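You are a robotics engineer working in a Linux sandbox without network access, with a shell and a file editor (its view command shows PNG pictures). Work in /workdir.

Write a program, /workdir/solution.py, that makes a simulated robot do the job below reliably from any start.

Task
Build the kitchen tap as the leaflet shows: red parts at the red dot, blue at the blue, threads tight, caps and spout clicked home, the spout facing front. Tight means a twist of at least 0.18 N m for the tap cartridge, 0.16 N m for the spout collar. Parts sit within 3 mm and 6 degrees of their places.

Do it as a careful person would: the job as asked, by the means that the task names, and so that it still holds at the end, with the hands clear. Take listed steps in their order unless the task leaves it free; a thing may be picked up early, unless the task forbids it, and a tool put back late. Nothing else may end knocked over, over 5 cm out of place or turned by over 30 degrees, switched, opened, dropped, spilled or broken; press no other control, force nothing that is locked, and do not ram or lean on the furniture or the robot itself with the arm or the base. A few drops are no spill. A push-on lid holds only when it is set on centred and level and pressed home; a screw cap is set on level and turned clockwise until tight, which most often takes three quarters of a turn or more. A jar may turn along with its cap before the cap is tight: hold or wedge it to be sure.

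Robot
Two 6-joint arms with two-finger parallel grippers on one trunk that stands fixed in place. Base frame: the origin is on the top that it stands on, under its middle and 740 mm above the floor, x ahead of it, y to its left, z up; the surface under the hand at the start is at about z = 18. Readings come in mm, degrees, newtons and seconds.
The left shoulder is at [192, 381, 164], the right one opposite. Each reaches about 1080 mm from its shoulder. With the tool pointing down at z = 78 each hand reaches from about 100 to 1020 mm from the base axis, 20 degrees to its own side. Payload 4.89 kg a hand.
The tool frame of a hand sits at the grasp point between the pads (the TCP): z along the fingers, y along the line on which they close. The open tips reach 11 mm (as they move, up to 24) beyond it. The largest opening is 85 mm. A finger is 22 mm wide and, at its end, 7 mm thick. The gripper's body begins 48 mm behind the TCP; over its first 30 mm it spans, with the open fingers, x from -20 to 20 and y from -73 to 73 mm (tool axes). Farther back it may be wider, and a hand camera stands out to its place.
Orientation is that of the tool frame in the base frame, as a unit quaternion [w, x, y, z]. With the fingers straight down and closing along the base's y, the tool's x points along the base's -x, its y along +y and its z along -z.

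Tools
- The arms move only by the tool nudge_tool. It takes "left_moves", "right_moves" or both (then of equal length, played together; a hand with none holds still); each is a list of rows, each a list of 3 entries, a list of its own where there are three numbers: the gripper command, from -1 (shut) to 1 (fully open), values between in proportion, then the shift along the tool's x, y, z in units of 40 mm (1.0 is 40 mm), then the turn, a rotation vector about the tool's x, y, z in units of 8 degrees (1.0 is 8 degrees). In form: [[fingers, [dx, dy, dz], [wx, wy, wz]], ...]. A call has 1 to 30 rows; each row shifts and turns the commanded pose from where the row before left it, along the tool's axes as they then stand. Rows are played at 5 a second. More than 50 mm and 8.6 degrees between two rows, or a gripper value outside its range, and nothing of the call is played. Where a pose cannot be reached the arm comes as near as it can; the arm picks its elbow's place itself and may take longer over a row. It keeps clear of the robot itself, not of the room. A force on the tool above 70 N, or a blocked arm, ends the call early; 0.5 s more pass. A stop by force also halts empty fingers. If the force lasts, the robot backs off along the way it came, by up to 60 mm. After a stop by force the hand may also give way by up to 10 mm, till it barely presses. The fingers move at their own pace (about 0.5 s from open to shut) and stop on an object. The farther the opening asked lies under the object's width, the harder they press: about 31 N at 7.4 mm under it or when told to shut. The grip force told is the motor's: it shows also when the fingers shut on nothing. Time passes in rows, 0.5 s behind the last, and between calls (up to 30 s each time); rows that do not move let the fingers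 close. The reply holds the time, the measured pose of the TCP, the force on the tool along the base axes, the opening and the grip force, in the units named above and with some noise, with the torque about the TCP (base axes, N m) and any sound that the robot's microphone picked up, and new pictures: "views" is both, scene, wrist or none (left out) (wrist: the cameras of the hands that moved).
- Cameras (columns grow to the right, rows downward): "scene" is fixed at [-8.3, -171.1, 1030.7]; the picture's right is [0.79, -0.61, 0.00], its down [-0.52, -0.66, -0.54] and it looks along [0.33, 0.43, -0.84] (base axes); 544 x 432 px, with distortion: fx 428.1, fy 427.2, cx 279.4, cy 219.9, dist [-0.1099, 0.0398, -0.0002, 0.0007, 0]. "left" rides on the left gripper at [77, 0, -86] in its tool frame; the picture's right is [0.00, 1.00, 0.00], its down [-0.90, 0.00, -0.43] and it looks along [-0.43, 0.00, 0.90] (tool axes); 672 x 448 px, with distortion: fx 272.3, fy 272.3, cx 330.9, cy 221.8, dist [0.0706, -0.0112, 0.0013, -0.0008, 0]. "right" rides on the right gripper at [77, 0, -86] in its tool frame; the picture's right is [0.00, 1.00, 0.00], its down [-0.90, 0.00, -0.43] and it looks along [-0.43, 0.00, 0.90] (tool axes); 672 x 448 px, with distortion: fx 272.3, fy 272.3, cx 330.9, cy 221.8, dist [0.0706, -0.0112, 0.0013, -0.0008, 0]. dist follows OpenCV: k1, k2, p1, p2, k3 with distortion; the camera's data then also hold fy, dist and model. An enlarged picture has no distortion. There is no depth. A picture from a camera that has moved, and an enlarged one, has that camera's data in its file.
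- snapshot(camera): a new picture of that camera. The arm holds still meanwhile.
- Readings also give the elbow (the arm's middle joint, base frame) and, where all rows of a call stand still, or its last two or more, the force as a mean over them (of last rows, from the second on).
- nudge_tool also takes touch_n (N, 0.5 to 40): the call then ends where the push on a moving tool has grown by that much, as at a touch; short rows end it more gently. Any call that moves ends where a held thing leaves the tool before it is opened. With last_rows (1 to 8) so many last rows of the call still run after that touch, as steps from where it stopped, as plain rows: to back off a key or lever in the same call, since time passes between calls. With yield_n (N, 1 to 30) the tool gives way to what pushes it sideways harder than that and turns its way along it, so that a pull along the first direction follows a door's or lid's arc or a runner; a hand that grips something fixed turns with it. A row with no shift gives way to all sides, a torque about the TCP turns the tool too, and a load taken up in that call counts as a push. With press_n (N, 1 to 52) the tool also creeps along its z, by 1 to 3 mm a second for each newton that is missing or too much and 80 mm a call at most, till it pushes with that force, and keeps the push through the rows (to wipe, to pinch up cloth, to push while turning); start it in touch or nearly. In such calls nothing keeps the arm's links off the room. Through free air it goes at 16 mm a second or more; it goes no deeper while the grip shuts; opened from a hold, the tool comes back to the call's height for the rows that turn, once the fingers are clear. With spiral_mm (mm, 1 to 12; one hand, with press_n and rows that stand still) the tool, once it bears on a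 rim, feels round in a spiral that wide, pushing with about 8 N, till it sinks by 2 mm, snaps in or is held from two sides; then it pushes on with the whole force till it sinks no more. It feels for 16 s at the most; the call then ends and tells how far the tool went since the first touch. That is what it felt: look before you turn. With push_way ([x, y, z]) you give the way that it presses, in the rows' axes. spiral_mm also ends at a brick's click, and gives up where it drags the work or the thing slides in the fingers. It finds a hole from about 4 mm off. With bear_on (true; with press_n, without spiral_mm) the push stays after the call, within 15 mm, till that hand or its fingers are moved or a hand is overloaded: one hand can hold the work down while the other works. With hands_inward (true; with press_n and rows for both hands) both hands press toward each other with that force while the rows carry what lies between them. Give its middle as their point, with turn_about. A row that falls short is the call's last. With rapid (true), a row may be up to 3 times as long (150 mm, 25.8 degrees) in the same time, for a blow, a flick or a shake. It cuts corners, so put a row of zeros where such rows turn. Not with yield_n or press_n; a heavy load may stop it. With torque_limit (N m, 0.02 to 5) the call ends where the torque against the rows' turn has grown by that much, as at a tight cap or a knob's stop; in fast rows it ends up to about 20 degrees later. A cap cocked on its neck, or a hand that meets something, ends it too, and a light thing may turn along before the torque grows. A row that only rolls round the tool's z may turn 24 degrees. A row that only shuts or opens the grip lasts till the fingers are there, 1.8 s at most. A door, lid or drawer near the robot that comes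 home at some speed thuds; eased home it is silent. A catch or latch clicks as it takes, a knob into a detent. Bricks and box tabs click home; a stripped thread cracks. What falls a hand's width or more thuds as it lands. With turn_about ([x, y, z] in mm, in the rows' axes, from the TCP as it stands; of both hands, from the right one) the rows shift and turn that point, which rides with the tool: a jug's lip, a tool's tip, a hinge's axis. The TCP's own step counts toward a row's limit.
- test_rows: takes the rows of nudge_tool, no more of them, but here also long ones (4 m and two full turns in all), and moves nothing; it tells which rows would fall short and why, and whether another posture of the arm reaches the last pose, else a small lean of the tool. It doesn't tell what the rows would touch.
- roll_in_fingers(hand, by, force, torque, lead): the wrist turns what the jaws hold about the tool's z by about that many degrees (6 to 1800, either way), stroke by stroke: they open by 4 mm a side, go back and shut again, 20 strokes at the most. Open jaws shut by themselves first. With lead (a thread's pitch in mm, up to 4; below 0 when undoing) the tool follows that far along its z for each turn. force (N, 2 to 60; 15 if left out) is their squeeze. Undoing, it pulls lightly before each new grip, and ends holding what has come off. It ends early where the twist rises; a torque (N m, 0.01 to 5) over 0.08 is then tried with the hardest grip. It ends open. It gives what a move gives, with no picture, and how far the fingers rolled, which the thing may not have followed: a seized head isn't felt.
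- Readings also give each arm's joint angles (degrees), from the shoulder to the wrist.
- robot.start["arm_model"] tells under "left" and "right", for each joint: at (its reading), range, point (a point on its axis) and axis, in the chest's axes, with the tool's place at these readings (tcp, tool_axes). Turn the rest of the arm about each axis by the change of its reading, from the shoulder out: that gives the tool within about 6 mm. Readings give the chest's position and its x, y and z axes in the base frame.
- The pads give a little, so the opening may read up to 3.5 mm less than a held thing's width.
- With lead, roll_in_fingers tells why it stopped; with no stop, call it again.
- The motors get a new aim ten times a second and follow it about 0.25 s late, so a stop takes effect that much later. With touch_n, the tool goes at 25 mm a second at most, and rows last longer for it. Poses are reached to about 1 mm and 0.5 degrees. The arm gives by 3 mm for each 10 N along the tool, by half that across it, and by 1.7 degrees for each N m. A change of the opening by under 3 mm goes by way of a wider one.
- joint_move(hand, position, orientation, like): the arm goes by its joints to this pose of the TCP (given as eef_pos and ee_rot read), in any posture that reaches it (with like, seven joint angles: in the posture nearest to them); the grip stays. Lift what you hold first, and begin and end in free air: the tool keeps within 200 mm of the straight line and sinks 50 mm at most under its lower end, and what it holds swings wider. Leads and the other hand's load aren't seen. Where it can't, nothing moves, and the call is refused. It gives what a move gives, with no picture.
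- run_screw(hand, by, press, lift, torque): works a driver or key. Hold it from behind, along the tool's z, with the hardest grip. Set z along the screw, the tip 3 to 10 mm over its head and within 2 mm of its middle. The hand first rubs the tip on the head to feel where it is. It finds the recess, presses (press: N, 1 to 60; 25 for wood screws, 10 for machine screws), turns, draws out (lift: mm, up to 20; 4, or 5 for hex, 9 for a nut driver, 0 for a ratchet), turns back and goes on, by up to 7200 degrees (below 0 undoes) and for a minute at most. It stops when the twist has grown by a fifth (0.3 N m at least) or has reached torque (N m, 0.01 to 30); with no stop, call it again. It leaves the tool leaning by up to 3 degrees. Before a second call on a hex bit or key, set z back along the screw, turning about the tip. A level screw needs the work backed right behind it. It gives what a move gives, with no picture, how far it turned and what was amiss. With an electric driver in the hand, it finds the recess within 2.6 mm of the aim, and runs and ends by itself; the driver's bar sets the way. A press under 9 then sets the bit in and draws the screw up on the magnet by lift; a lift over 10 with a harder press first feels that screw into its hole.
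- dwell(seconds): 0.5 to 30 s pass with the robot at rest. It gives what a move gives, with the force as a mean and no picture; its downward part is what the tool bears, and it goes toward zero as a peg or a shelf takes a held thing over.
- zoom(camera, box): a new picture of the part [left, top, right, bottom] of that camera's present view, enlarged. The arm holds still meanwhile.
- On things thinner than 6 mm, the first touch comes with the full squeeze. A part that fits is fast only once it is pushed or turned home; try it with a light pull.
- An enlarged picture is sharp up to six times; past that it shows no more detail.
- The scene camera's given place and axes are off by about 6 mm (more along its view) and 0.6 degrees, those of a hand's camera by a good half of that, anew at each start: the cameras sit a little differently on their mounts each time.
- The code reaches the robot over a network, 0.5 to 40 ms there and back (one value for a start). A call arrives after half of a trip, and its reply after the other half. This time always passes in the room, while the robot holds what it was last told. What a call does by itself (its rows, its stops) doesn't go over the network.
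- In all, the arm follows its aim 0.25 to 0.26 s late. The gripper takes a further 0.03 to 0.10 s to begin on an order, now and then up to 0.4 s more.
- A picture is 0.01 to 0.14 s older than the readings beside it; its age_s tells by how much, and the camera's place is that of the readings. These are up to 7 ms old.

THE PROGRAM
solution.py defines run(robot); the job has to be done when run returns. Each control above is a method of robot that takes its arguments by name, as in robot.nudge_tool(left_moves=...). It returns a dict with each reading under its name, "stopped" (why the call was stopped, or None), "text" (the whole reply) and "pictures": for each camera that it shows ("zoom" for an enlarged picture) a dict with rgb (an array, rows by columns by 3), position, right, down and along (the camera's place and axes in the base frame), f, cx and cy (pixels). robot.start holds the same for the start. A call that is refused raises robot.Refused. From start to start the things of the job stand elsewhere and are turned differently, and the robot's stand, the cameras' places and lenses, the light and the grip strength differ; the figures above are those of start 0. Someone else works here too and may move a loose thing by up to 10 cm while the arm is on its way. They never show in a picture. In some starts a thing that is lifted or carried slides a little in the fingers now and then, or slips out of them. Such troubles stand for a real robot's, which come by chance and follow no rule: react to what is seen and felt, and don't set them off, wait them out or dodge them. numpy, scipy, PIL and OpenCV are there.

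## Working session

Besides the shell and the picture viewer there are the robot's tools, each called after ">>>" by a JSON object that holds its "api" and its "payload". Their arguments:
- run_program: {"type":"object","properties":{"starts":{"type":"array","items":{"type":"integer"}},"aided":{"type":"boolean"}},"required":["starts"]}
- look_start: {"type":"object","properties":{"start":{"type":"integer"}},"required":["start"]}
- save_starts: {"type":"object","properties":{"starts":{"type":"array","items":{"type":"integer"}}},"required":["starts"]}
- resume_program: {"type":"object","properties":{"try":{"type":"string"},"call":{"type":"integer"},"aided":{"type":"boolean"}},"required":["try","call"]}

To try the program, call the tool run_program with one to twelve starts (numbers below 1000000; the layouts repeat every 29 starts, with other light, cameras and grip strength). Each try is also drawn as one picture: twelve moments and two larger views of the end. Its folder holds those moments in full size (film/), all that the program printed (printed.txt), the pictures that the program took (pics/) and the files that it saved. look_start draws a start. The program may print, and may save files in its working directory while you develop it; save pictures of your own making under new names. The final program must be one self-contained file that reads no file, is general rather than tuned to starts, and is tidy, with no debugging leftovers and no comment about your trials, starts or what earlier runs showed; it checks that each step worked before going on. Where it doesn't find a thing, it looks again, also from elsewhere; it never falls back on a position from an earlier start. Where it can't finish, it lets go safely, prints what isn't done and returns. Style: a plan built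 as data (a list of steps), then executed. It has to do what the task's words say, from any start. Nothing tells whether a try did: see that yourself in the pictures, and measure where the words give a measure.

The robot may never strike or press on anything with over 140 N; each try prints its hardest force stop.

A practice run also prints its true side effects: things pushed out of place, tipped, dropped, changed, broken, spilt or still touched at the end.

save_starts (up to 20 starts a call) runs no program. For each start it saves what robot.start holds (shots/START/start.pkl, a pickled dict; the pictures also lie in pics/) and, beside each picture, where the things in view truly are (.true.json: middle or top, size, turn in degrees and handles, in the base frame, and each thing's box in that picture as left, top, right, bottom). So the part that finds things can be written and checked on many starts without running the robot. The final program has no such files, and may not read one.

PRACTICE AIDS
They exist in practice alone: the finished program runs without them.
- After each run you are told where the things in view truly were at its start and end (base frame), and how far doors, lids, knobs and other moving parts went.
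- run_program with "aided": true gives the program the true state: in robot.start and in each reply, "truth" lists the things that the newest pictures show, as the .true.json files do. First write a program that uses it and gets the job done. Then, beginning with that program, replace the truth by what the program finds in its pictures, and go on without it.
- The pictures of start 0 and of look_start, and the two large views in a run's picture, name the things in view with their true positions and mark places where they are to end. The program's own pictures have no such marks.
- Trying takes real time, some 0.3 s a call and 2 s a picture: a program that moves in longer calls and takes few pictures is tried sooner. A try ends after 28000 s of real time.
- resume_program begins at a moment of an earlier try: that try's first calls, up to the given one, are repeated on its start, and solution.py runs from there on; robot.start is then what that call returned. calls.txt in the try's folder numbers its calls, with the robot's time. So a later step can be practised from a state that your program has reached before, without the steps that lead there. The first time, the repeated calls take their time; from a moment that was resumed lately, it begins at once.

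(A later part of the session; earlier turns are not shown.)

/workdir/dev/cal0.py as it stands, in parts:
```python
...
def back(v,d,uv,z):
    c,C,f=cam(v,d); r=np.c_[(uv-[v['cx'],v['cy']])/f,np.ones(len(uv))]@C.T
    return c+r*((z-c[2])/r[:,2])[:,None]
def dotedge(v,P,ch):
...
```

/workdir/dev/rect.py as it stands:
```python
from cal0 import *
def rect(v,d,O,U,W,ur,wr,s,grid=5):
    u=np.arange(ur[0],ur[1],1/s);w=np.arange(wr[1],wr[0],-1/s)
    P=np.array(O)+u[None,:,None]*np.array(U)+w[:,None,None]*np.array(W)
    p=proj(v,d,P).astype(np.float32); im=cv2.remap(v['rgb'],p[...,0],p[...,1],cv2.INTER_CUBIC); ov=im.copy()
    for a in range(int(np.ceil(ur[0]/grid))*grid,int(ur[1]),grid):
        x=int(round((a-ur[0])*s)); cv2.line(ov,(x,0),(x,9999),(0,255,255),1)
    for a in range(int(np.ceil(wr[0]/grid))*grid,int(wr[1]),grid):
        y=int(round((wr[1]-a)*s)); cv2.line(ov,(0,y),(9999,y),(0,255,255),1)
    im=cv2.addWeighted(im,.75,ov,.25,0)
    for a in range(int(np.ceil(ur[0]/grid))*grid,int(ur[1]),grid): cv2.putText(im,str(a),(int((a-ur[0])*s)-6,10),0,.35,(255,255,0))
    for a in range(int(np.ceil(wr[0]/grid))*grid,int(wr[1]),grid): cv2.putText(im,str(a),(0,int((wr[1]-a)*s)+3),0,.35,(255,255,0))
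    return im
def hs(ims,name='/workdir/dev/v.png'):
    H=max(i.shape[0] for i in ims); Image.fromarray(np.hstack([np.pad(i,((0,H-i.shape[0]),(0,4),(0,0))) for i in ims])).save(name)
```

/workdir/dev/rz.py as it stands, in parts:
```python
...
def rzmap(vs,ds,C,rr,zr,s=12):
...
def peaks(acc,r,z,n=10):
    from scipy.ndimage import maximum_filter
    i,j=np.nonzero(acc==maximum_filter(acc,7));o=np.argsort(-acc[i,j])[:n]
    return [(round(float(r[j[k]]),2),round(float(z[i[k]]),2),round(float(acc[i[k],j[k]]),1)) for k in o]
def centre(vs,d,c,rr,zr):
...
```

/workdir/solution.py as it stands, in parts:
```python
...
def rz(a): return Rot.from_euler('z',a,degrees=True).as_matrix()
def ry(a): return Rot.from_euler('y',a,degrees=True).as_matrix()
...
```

>>> {"api": "run_program", "payload": {"starts": [0,29,58]}}

```text
start 0: the program ran to its end; ended at 37 s after 37 calls; force stops 0; side effects: none; picture: runs/011_start0/film.png
truly, at the start (base frame, mm): fibre washer middle [233.0, 435.0, 37.0], turned -90.0 degrees; valve shroud middle [452.0, 288.0, 39.0], turned 159.0 degrees; cross handle middle [427.0, 418.0, 34.0], turned 19.0 degrees; fibre washer middle [233.0, 45.0, 37.0], turned -90.0 degrees; valve shroud middle [426.0, 181.0, 39.0], turned -15.0 degrees; cross handle middle [251.0, 167.0, 34.0], turned 88.0 degrees; tap cartridge middle [138.0, 273.0, 38.0], turned 28.0 degrees; index cap middle [249.0, 317.0, 34.0], turned 86.0 degrees; tap cartridge middle [222.0, -16.0, 38.0], turned 97.0 degrees; index cap middle [219.0, 70.0, 34.0], turned -177.0 degrees; spout collar middle [246.0, 267.0, 35.0], turned 8.0 degrees; tap spout middle [506.0, -11.0, 119.0], turned 50.0 degrees; orange t-shirt middle [171.0, 755.0, 19.0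], its own corners (two of the hem, then the upper outer ends) [[242.0, 801.0, 2.0], [261.0, 790.0, 2.0], [208.0, 705.0, 1.0], [234.0, 707.0, 2.0]], the middle of its top edge [75.0, 744.0, 21.0], 23% lying open; leg tube middle [383.0, -95.0, 58.0], turned -90.0 degrees; leg tube middle [458.0, -95.0, 58.0], turned -90.0 degrees; leg tube middle [308.0, -95.0, 58.0], turned -90.0 degrees
truly, at the end (base frame, mm): fibre washer middle [348.0, 325.0, 102.0], turned -91.0 degrees; valve shroud middle [452.0, 288.0, 39.0], turned 159.0 degrees; cross handle middle [427.0, 418.0, 34.0], turned 19.0 degrees; fibre washer middle [348.0, 155.0, 102.0], turned -90.0 degrees; valve shroud middle [426.0, 181.0, 39.0], turned -15.0 degrees; cross handle middle [251.0, 167.0, 34.0], turned 88.0 degrees; tap cartridge middle [138.0, 273.0, 38.0], turned 28.0 degrees; index cap middle [249.0, 317.0, 34.0], turned 86.0 degrees; index cap middle [219.0, 70.0, 34.0], turned -177.0 degrees; spout collar middle [246.0, 267.0, 35.0], turned 8.0 degrees; tap spout middle [506.0, -11.0, 119.0], turned 50.0 degrees; tap leaflet middle [612.0, 265.0, 133.0], turned -90.0 degrees
tip 33 29
grip40 [233.3, 45.5, 199.9] [0.0, -0.5, 0.3] 40.4 0.0  
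grip29 [232.8, 45.2, 56.5] [-0.6, -0.8, 0.6] 31.3 6.9  
press [348.5, 155.1, 125.0] [1.0, -0.4, 1.3] 31.3 6.6  
grip40 [348.2, 154.8, 123.5] [-0.8, 0.4, 0.7] 39.4 0.0  
tip 35 29
grip40 [233.2, 435.1, 200.3] [-0.3, 0.3, 0.1] 39.4 0.1  
grip29 [232.6, 434.8, 58.5] [-0.2, -0.9, 0.4] 31.6 7.4  
press [348.3, 325.3, 124.7] [-0.3, -1.8, 3.3] 31.6 7.2  
grip40 [348.0, 325.1, 123.4] [-0.3, 0.7, 1.0] 40.2 0.5  
real 1797949420.9675536 1797949478.914717

start 29: the program ran to its end; ended at 40 s after 37 calls; force stops 0; side effects: none; picture: runs/011_start29/film.png
truly, at the start (base frame, mm): fibre washer middle [233.0, 435.0, 37.0], turned -90.0 degrees; valve shroud middle [452.0, 288.0, 39.0], turned 159.0 degrees; cross handle middle [427.0, 418.0, 34.0], turned 19.0 degrees; fibre washer middle [233.0, 45.0, 37.0], turned -90.0 degrees; valve shroud middle [426.0, 181.0, 39.0], turned -15.0 degrees; cross handle middle [251.0, 167.0, 34.0], turned 88.0 degrees; index cap middle [249.0, 317.0, 34.0], turned 86.0 degrees; tap cartridge middle [222.0, -16.0, 38.0], turned 97.0 degrees; index cap middle [219.0, 70.0, 34.0], turned -177.0 degrees; spout collar middle [245.0, 267.0, 35.0], turned 8.0 degrees; tap spout middle [506.0, -11.0, 119.0], turned 50.0 degrees; leg tube middle [458.0, -95.0, 58.0], turned -90.0 degrees; leg tube middle [383.0, -95.0, 58.0], turned -90.0 degrees; leg tube middle [308.0, -95.0, 58.0], turned -90.0 degrees; tap leaflet middle [612.0, 265.0, 133.0], turned -90.0 degrees; battery charger plug middle [798.0, 410.0, 195.0], turned 90.0 degrees
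truly, at the end (base frame, mm): fibre washer middle [235.0, 435.0, 37.0], turned -94.0 degrees; valve shroud middle [452.0, 288.0, 39.0], turned 159.0 degrees; cross handle middle [427.0, 418.0, 34.0], turned 19.0 degrees; valve shroud middle [426.0, 181.0, 39.0], turned -15.0 degrees; cross handle middle [251.0, 167.0, 34.0], turned 88.0 degrees; tap cartridge middle [138.0, 273.0, 38.0], turned 28.0 degrees; index cap middle [249.0, 317.0, 34.0], turned 86.0 degrees; tap cartridge middle [222.0, -16.0, 38.0], turned 97.0 degrees; index cap middle [219.0, 70.0, 34.0], turned -177.0 degrees; spout collar middle [245.0, 267.0, 35.0], turned 8.0 degrees; tap spout middle [506.0, -11.0, 119.0], turned 50.0 degrees; tap leaflet middle [612.0, 265.0, 133.0], turned -90.0 degrees; leg tube middle [383.0, -95.0, 58.0], turned -90.0 degrees; leg tube middle [308.0, -95.0, 58.0], turned -90.0 degrees; leg tube middle [458.0, -95.0, 58.0], turned -90.0 degrees; leg tube middle [233.0, -95.0, 58.0], turned -90.0 degrees
tip 34 29
grip40 [232.7, 45.0, 199.7] [0.0, 0.4, 0.3] 39.7 0.0  
grip29 [232.9, 44.5, 57.1] [0.8, -0.3, 0.0] 31.2 5.5  
press [348.0, 154.9, 124.9] [0.6, -0.4, 2.9] 31.2 6.3  
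grip40 [348.2, 154.7, 123.8] [0.1, 0.1, -0.5] 39.5 0.0  
tip 35.6 29.5
grip40 [233.2, 435.1, 200.1] [-0.1, -0.4, 0.3] 39.5 0.0  
grip29.5 [232.8, 435.1, 59.9] [0.1, -0.8, -0.6] 29.1 0.0 stopped in row 1 (right hand): the held thing left the tool; the commanded pose is now the measured one 
press [348.3, 325.7, 124.9] [0.4, -1.1, 2.6] 29.1 0.2  
grip40 [347.9, 324.7, 123.4] [0.9, 0.4, 0.6] 40.5 0.0  
real 1797949415.7869244 1797949474.4656951

start 58: the program ran to its end; ended at 41 s after 37 calls; force stops 0; side effects: none; picture: runs/011_start58/film.png
truly, at the start (base frame, mm): fibre washer middle [233.0, 435.0, 37.0], turned -90.0 degrees; valve shroud middle [452.0, 288.0, 39.0], turned 159.0 degrees; cross handle middle [427.0, 418.0, 34.0], turned 19.0 degrees; fibre washer middle [233.0, 45.0, 37.0], turned -90.0 degrees; valve shroud middle [426.0, 181.0, 39.0], turned -15.0 degrees; cross handle middle [251.0, 167.0, 34.0], turned 88.0 degrees; tap cartridge middle [138.0, 273.0, 38.0], turned 28.0 degrees; index cap middle [249.0, 317.0, 34.0], turned 86.0 degrees; tap cartridge middle [222.0, -16.0, 38.0], turned 97.0 degrees; index cap middle [219.0, 70.0, 34.0], turned -177.0 degrees; spout collar middle [246.0, 267.0, 35.0], turned 8.0 degrees; tap spout middle [506.0, -11.0, 119.0], turned 50.0 degrees; leg tube middle [458.0, -95.0, 58.0], turned -90.0 degrees; tap leaflet middle [612.0, 265.0, 133.0], turned -90.0 degrees; leg tube middle [383.0, -95.0, 58.0], turned -90.0 degrees; leg tube middle [308.0, -95.0, 58.0], turned -90.0 degrees
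truly, at the end (base frame, mm): fibre washer middle [348.0, 324.0, 102.0], turned -87.0 degrees; valve shroud middle [452.0, 288.0, 39.0], turned 159.0 degrees; cross handle middle [427.0, 418.0, 34.0], turned 19.0 degrees; fibre washer middle [347.0, 155.0, 102.0], turned -90.0 degrees; valve shroud middle [426.0, 181.0, 39.0], turned -15.0 degrees; cross handle middle [251.0, 167.0, 34.0], turned 88.0 degrees; tap cartridge middle [138.0, 273.0, 38.0], turned 28.0 degrees; index cap middle [249.0, 317.0, 34.0], turned 86.0 degrees; tap cartridge middle [222.0, -16.0, 38.0], turned 97.0 degrees; index cap middle [219.0, 70.0, 34.0], turned -177.0 degrees; spout collar middle [246.0, 267.0, 35.0], turned 8.0 degrees; tap spout middle [506.0, -11.0, 119.0], turned 50.0 degrees; tap leaflet middle [612.0, 265.0, 133.0], turned -90.0 degrees; leg tube middle [458.0, -95.0, 58.0], turned -90.0 degrees
tip 33 0
grip40 [232.8, 45.1, 199.8] [0.1, 0.1, -0.3] 39.5 0.0  
grip0 [232.9, 45.5, 56.7] [-0.9, -0.3, -0.5] 31.3 39.0  
press [348.2, 155.2, 124.9] [0.8, -0.3, 2.0] 31.3 38.8  
grip40 [348.2, 155.0, 123.3] [-0.2, 0.1, -0.3] 39.9 0.0  
tip 34.5 27
grip40 [233.2, 434.9, 200.3] [-0.2, 0.8, 0.2] 39.9 0.0  
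grip27 [233.0, 435.4, 57.9] [0.3, 0.2, 0.0] 31.7 14.4  
press [348.5, 325.1, 125.0] [-0.6, -0.6, 4.5] 31.7 14.5  
grip40 [348.6, 325.1, 124.9] [-0.7, 0.6, 0.3] 39.4 0.1  
real 1797949419.8129423 1797949479.5316215
```

```bash
cd /workdir
cd dev; python3 - <<'E'
from rect import *
V=pickle.load(open('../runs/008_start0/views.pkl','rb'))
E=[(v,k,dotedge(v,[303,y,52],k)) for v in V if v['tag']=='body' for k,y in((0,320),(1,160))]
E=[e for e in E if e[2] is not None and np.linalg.norm((b:=back(e[0],np.zeros(7),e[2],52))-b.mean(0),axis=1).std()<.5]
for usef,usez in[(0,0),(1,0),(0,1),(1,1)]:
    def res(x,each=False):
        o=[]
        for v,k,e in E:
            s=85*(1-2*k);P=x[7:10]+[-s*np.sin(np.radians(x[10])),s,0]; b=back(v,x[:7],e,P[2])-P; r=np.linalg.norm(b,axis=1)-11
            o.append(np.linalg.lstsq(np.c_[b[:,:2]/11,np.ones(len(b))],r,rcond=None)[0])
        return np.array(o) if each else np.r_[np.concatenate(o),x[6]*(0 if usef else 1e3),(x[9]-56)*(0 if usez else 1e3)]
    s=least_squares(res,np.r_[np.zeros(7),307,240,56,0]);print(s.x,np.sqrt((s.fun**2).mean()));print('   sd',.1*np.sqrt(np.diag(np.linalg.inv(s.jac.T@s.jac))))
for v in V[:16]:
    C=np.array([v['right'],v['down'],v['along']]).T
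    print(v['cmd'][1].T@(v['position']-v['cmd'][0]),Rot.from_matrix(v['cmd'][1].T@C).as_euler('xyz',degrees=True),np.array(v['p'])-v['cmd'][0])
d=np.load('cal0.npy');v=pickle.load(open('../runs/007_start0/views.pkl','rb'))[0]
hs([rect(v,d,[348,240,27.4],[0,-1,0],[1,0,0],(-250,250),(-160,160),3,10)])
E
```

```text
[ -0.31  -6.54  -5.22  -0.04  -0.2   -0.01   0.   306.23 240.84  56.    -0.18] 0.20156464593234846
   sd [0.12 0.12 0.11 0.02 0.02 0.12 0.   0.04 0.08 0.   0.12]
[ -0.27  -6.44  -6.18  -0.03  -0.21   0.06   0.36 306.24 240.87  56.    -0.25] 0.19737362861534158
   sd [0.12 0.13 0.45 0.02 0.02 0.12 0.17 0.04 0.08 0.   0.12]
[ -0.24  -5.5   -6.52   0.05  -0.22  -0.46   0.   306.41 240.58  57.34   0.21] 0.08309028207442433
   sd [0.12 0.16 0.17 0.02 0.02 0.13 0.   0.05 0.09 0.14 0.12]
[ -0.24  -5.5   -6.55   0.05  -0.22  -0.46   0.01 306.41 240.58  57.34   0.21] 0.08308249098785092
   sd [0.12 0.16 0.46 0.02 0.02 0.13 0.17 0.05 0.09 0.14 0.13]
[ 77.32   0.7  -86.63] [-25.48  -0.06  90.1 ] [ 0.22  0.1  -0.13]
[ 77.88   0.8  -86.53] [-25.48  -0.05  90.07] [-0.33 -0.1   0.01]
[ 77.88   0.8  -86.53] [-25.48  -0.05  90.07] [-0.33 -0.1   0.01]
[ 77.88   0.8  -86.53] [-25.48  -0.05  90.07] [-0.33 -0.1   0.01]
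[ 76.92   0.5  -87.02] [-25.27   0.04  89.97] [-0.34  0.1  -0.08]
[ 76.92   0.5  -87.02] [-25.27   0.04  89.97] [-0.34  0.1  -0.08]
[ 76.92   0.5  -87.02] [-25.27   0.04  89.97] [-0.34  0.1  -0.08]
[ 76.59  -0.   -86.84] [-25.51   0.19  90.01] [ 0.06 -0.12 -0.13]
[ 76.59  -0.   -86.84] [-25.51   0.19  90.01] [ 0.06 -0.12 -0.13]
[ 76.59  -0.   -86.84] [-25.51   0.19  90.01] [ 0.06 -0.12 -0.13]
[ 77.5   -0.5  -86.41] [-25.61  -0.06  89.97] [-0.1   0.02 -0.23]
[ 77.5   -0.4  -86.41] [-25.61  -0.06  89.97] [-0.1   0.02 -0.23]
[ 77.5   -0.4  -86.41] [-25.61  -0.06  89.97] [-0.1   0.02 -0.23]
[ 76.78  -0.86 -87.02] [-25.56  -0.02  89.86] [-0.06  0.31 -0.16]
[ 76.78  -0.86 -87.02] [-25.56  -0.02  89.86] [-0.06  0.31 -0.16]
[ 76.78  -0.86 -87.02] [-25.56  -0.02  89.86] [-0.06  0.31 -0.16]
```

View /workdir/dev/v.png

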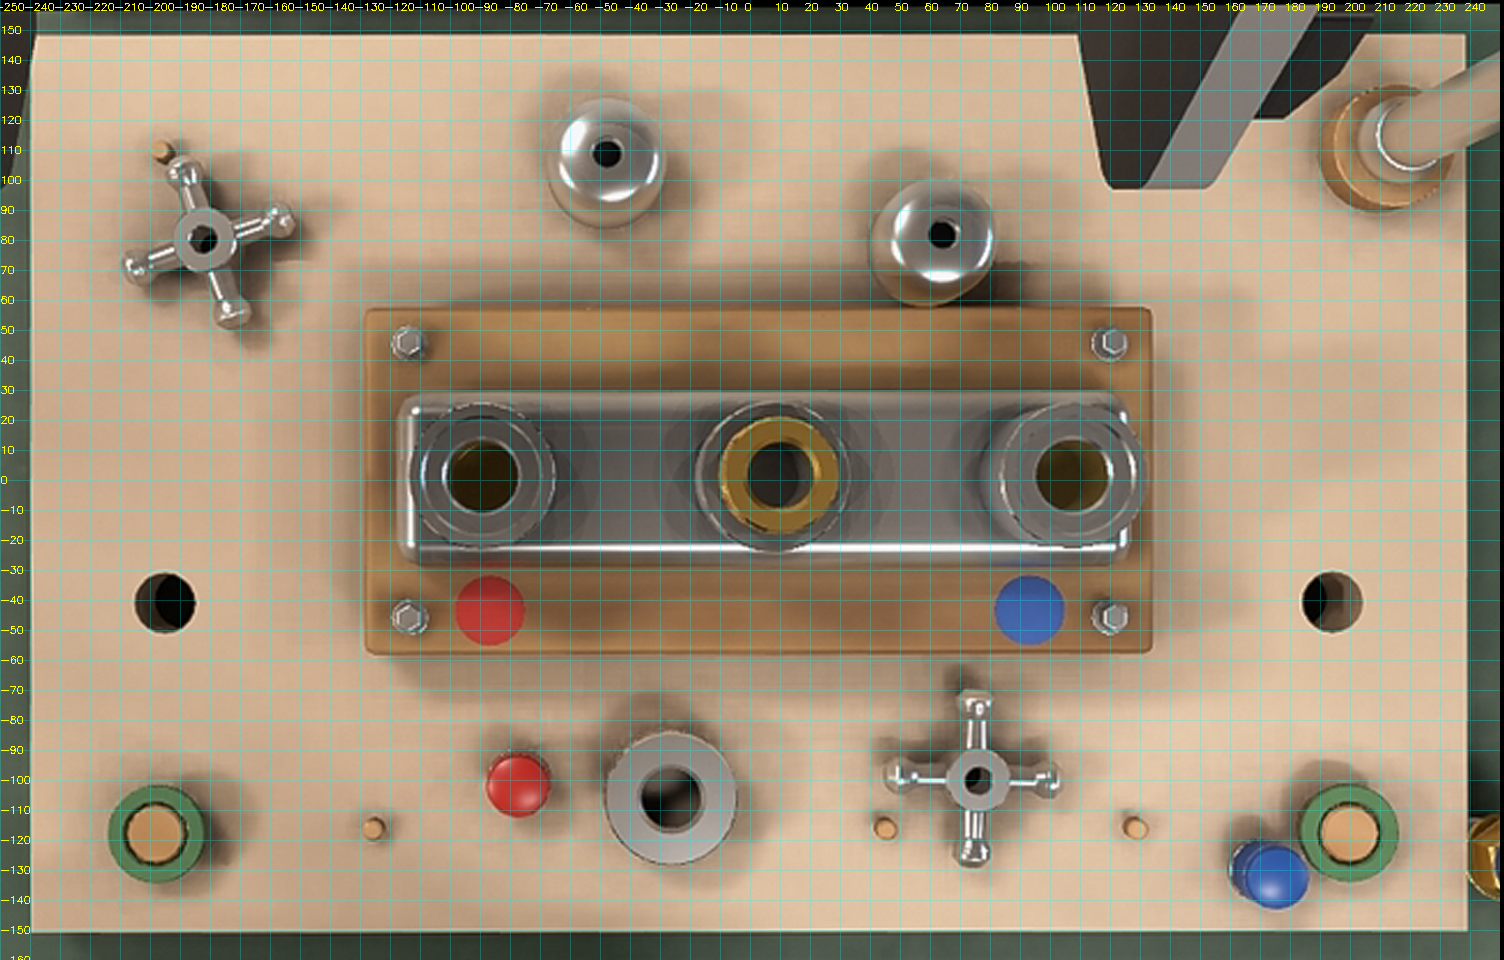

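View /workdir/runs/010_start0/film.png

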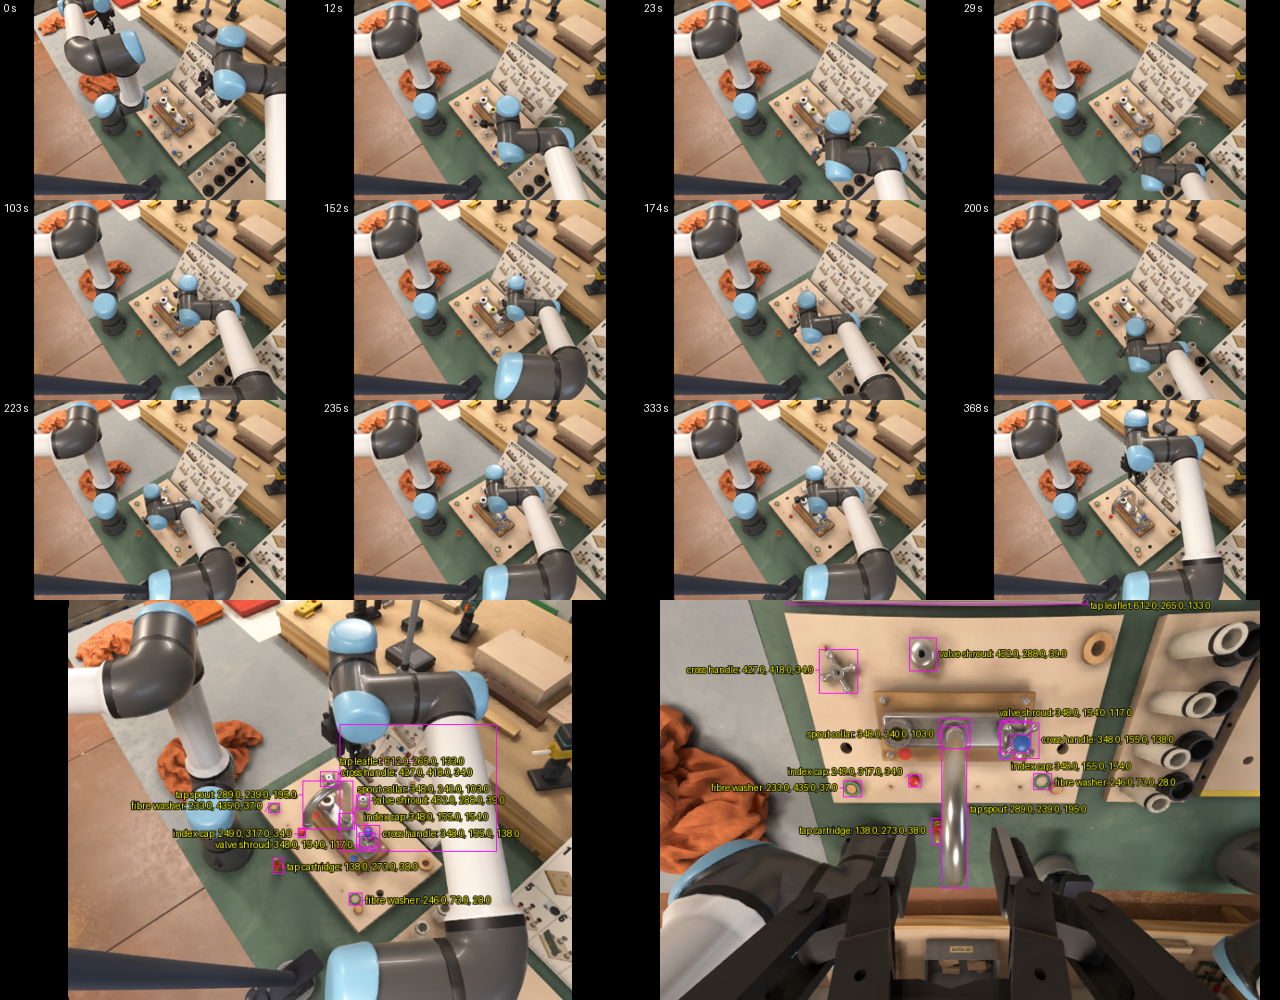

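```bash
cd /workdir/dev; python3 - <<'E'
from rect import *
V=pickle.load(open('../runs/008_start0/views.pkl','rb'))
E=[(v,k,dotedge(v,[303,y,52],k)) for v in V if v['tag']=='body' for k,y in((0,320),(1,160))]
E0=[e for e in E if e[2] is not None and np.linalg.norm((b:=back(e[0],np.zeros(7),e[2],52))-b.mean(0),axis=1).std()<.5]
M=Rot.from_euler('xyz',[-25.45,0,90],degrees=True).as_matrix()
for mode in ['given','cmd','read','readp_camR']:
  E=[]
  for v,k,e in E0:
    v=dict(v);q=v['q']
    if mode!='given':
        p,R=v['cmd'] if mode=='cmd' else (np.array(v['p']),Rot.from_quat([*q[1:],q[0]]).as_matrix())
        if mode=='readp_camR': R=np.array([v['right'],v['down'],v['along']]).T@M.T
        v['position']=p+R@[77,0,-86.8];v['right'],v['down'],v['along']=(R@M).T
    E.append((v,k,e))
  for usef,usez in[(0,0),(0,1)]:
    def res(x,each=False):
        o=[]
        for v,k,e in E:
            s=85*(1-2*k);P=x[7:10]+[-s*np.sin(np.radians(x[10])),s,0]; b=back(v,x[:7],e,P[2])-P; r=np.linalg.norm(b,axis=1)-11
            o.append(np.linalg.lstsq(np.c_[b[:,:2]/11,np.ones(len(b))],r,rcond=None)[0])
        return np.array(o) if each else np.r_[np.concatenate(o),x[6]*(0 if usef else 1e3),(x[9]-56)*(0 if usez else 1e3)]
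    s=least_squares(res,np.r_[np.zeros(7),307,240,56,0]);print(mode,s.x,round(np.sqrt((s.fun**2).mean()),3))
for v in V[16:]:
    C=np.array([v['right'],v['down'],v['along']]).T;q=v['q'];R=Rot.from_quat([*q[1:],q[0]]).as_matrix()
    print(v['h'],v['position']-v['p']-R@[77,0,-86.8],Rot.from_matrix(R.T@C).as_euler('xyz',degrees=True),v['r']['clock'])
E
```

```text
given [ -0.31  -6.54  -5.22  -0.04  -0.2   -0.01   0.   306.23 240.84  56.    -0.18] 0.202
given [ -0.24  -5.5   -6.52   0.05  -0.22  -0.46   0.   306.41 240.58  57.34   0.21] 0.083
cmd [  0.47  -6.56  -5.21  -0.13  -0.35   0.58   0.   307.06 240.73  56.    -0.76] 0.099
cmd [  0.49  -6.19  -5.67  -0.1   -0.36   0.42   0.   307.12 240.63  56.48  -0.62] 0.073
read [  0.02  -5.33  -5.54   0.13  -0.27   0.2    0.   306.97 240.16  56.    -0.35] 0.05
read [  0.02  -5.23  -5.67   0.14  -0.27   0.16   0.   306.99 240.14  56.14  -0.31] 0.047
readp_camR [ -0.05  -6.03  -5.33   0.02  -0.26  -0.09   0.   306.7  240.18  56.    -0.13] 0.078
readp_camR [ -0.02  -5.65  -5.81   0.05  -0.27  -0.25   0.   306.76 240.09  56.49   0.01] 0.04
left [-0.76 -0.28  0.32] [-25.42  -0.09  89.97] 32.0
left [-0.76 -0.28  0.32] [-25.42  -0.09  89.97] 32.0
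left [-0.37 -0.23  0.87] [-25.42   0.    89.82] 50.8
right [-1.18 -0.1   0.6 ] [-25.58   0.07  90.08] 50.8
left [-0.37 -0.23  0.87] [-25.42  -0.    89.82] 50.8
left [-0.37 -0.23  0.87] [-25.42   0.    89.82] 72.8
right [-1.1  -0.18  0.61] [-25.59   0.13  90.04] 72.8
left [-0.37 -0.23  0.87] [-25.42   0.    89.82] 94.9
right [-1.29  0.07  0.73] [-25.53   0.11  90.  ] 94.9
left [-0.37 -0.23  0.87] [-25.42  -0.    89.82] 94.9
left [-0.27 -0.03  0.87] [-25.42   0.    89.82] 116.2
right [-0.95 -0.    0.7 ] [-25.54   0.07  89.98] 116.2
left [-0.27 -0.33  0.77] [-25.42   0.    89.82] 137.2
right [-1.14 -0.08  0.61] [-25.55   0.1   90.03] 137.2
```

```bash
cd /workdir
cd dev; cat > cal1.py <<'E'
from rz import *
M=Rot.from_euler('xyz',[-25.45,0,90],degrees=True).as_matrix()
def fix(v):
    v=dict(v);q=v['q'];R=Rot.from_quat([*q[1:],q[0]]).as_matrix()
    v['position']=np.array(v['p'])+R@[77,0,-86.8];v['right'],v['down'],v['along']=(R@M).T;return v
d=np.array([0.02,-5.33,-5.54,0.13,-0.27,0.,0])
E
python3 - <<'E'
from cal1 import *
V=[fix(v) for v in pickle.load(open('../runs/008_start0/views.pkl','rb'))]
for tag,c in [('port',[348,325]),('mid',[348,240])]:
    vs=[v for v in V if v['tag']==tag];c=centre(vs,d,c,(5,25),(80,110));a,r,z=rzmap(vs,[d]*9,[c]*9,(5,25),(65,115));print(tag,c,peaks(a,r,z,11))
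ims=[]
for s,h in[(1,'left'),(9,'right')]:
    D=pickle.load(open(f'../shots/{s}/start.pkl','rb'));v=dict(D['pictures']['scene'])
    K=np.array([[v['f'],0,v['cx']],[0,v['fy'],v['cy']],[0,0,1]]);v['rgb']=cv2.undistort(v['rgb'],K,v['dist']);v['rgb']=(255*(v['rgb']/255)**.55).astype(np.uint8)
    ims.append(rect(v,np.zeros(7),D[h+'_eef_pos'],[-1,0,0],[0,0,1],(-100,220),(-40,320),2.2,20))
hs(ims)
E
```

```text
port [348.4 324.7] [(10.42, 98.92, 3.4), (11.42, 100.08, 3.1), (20.67, 101.83, 2.8), (21.0, 101.0, 2.8), (20.58, 101.33, 2.7), (16.58, 100.58, 2.6), (17.33, 101.75, 2.2), (21.0, 100.0, 2.1), (16.92, 99.25, 1.9), (21.0, 77.0, 1.6), (11.0, 101.25, 1.5)]
mid [348.   239.85] [(10.92, 108.08, 4.4), (15.58, 108.08, 3.9), (9.42, 106.58, 3.8), (21.33, 94.17, 3.1), (16.25, 107.5, 3.1), (21.92, 93.5, 2.8), (16.58, 105.67, 2.3), (16.67, 102.75, 2.1), (16.75, 104.42, 2.1), (16.67, 105.0, 2.1), (16.75, 101.33, 2.0)]
```

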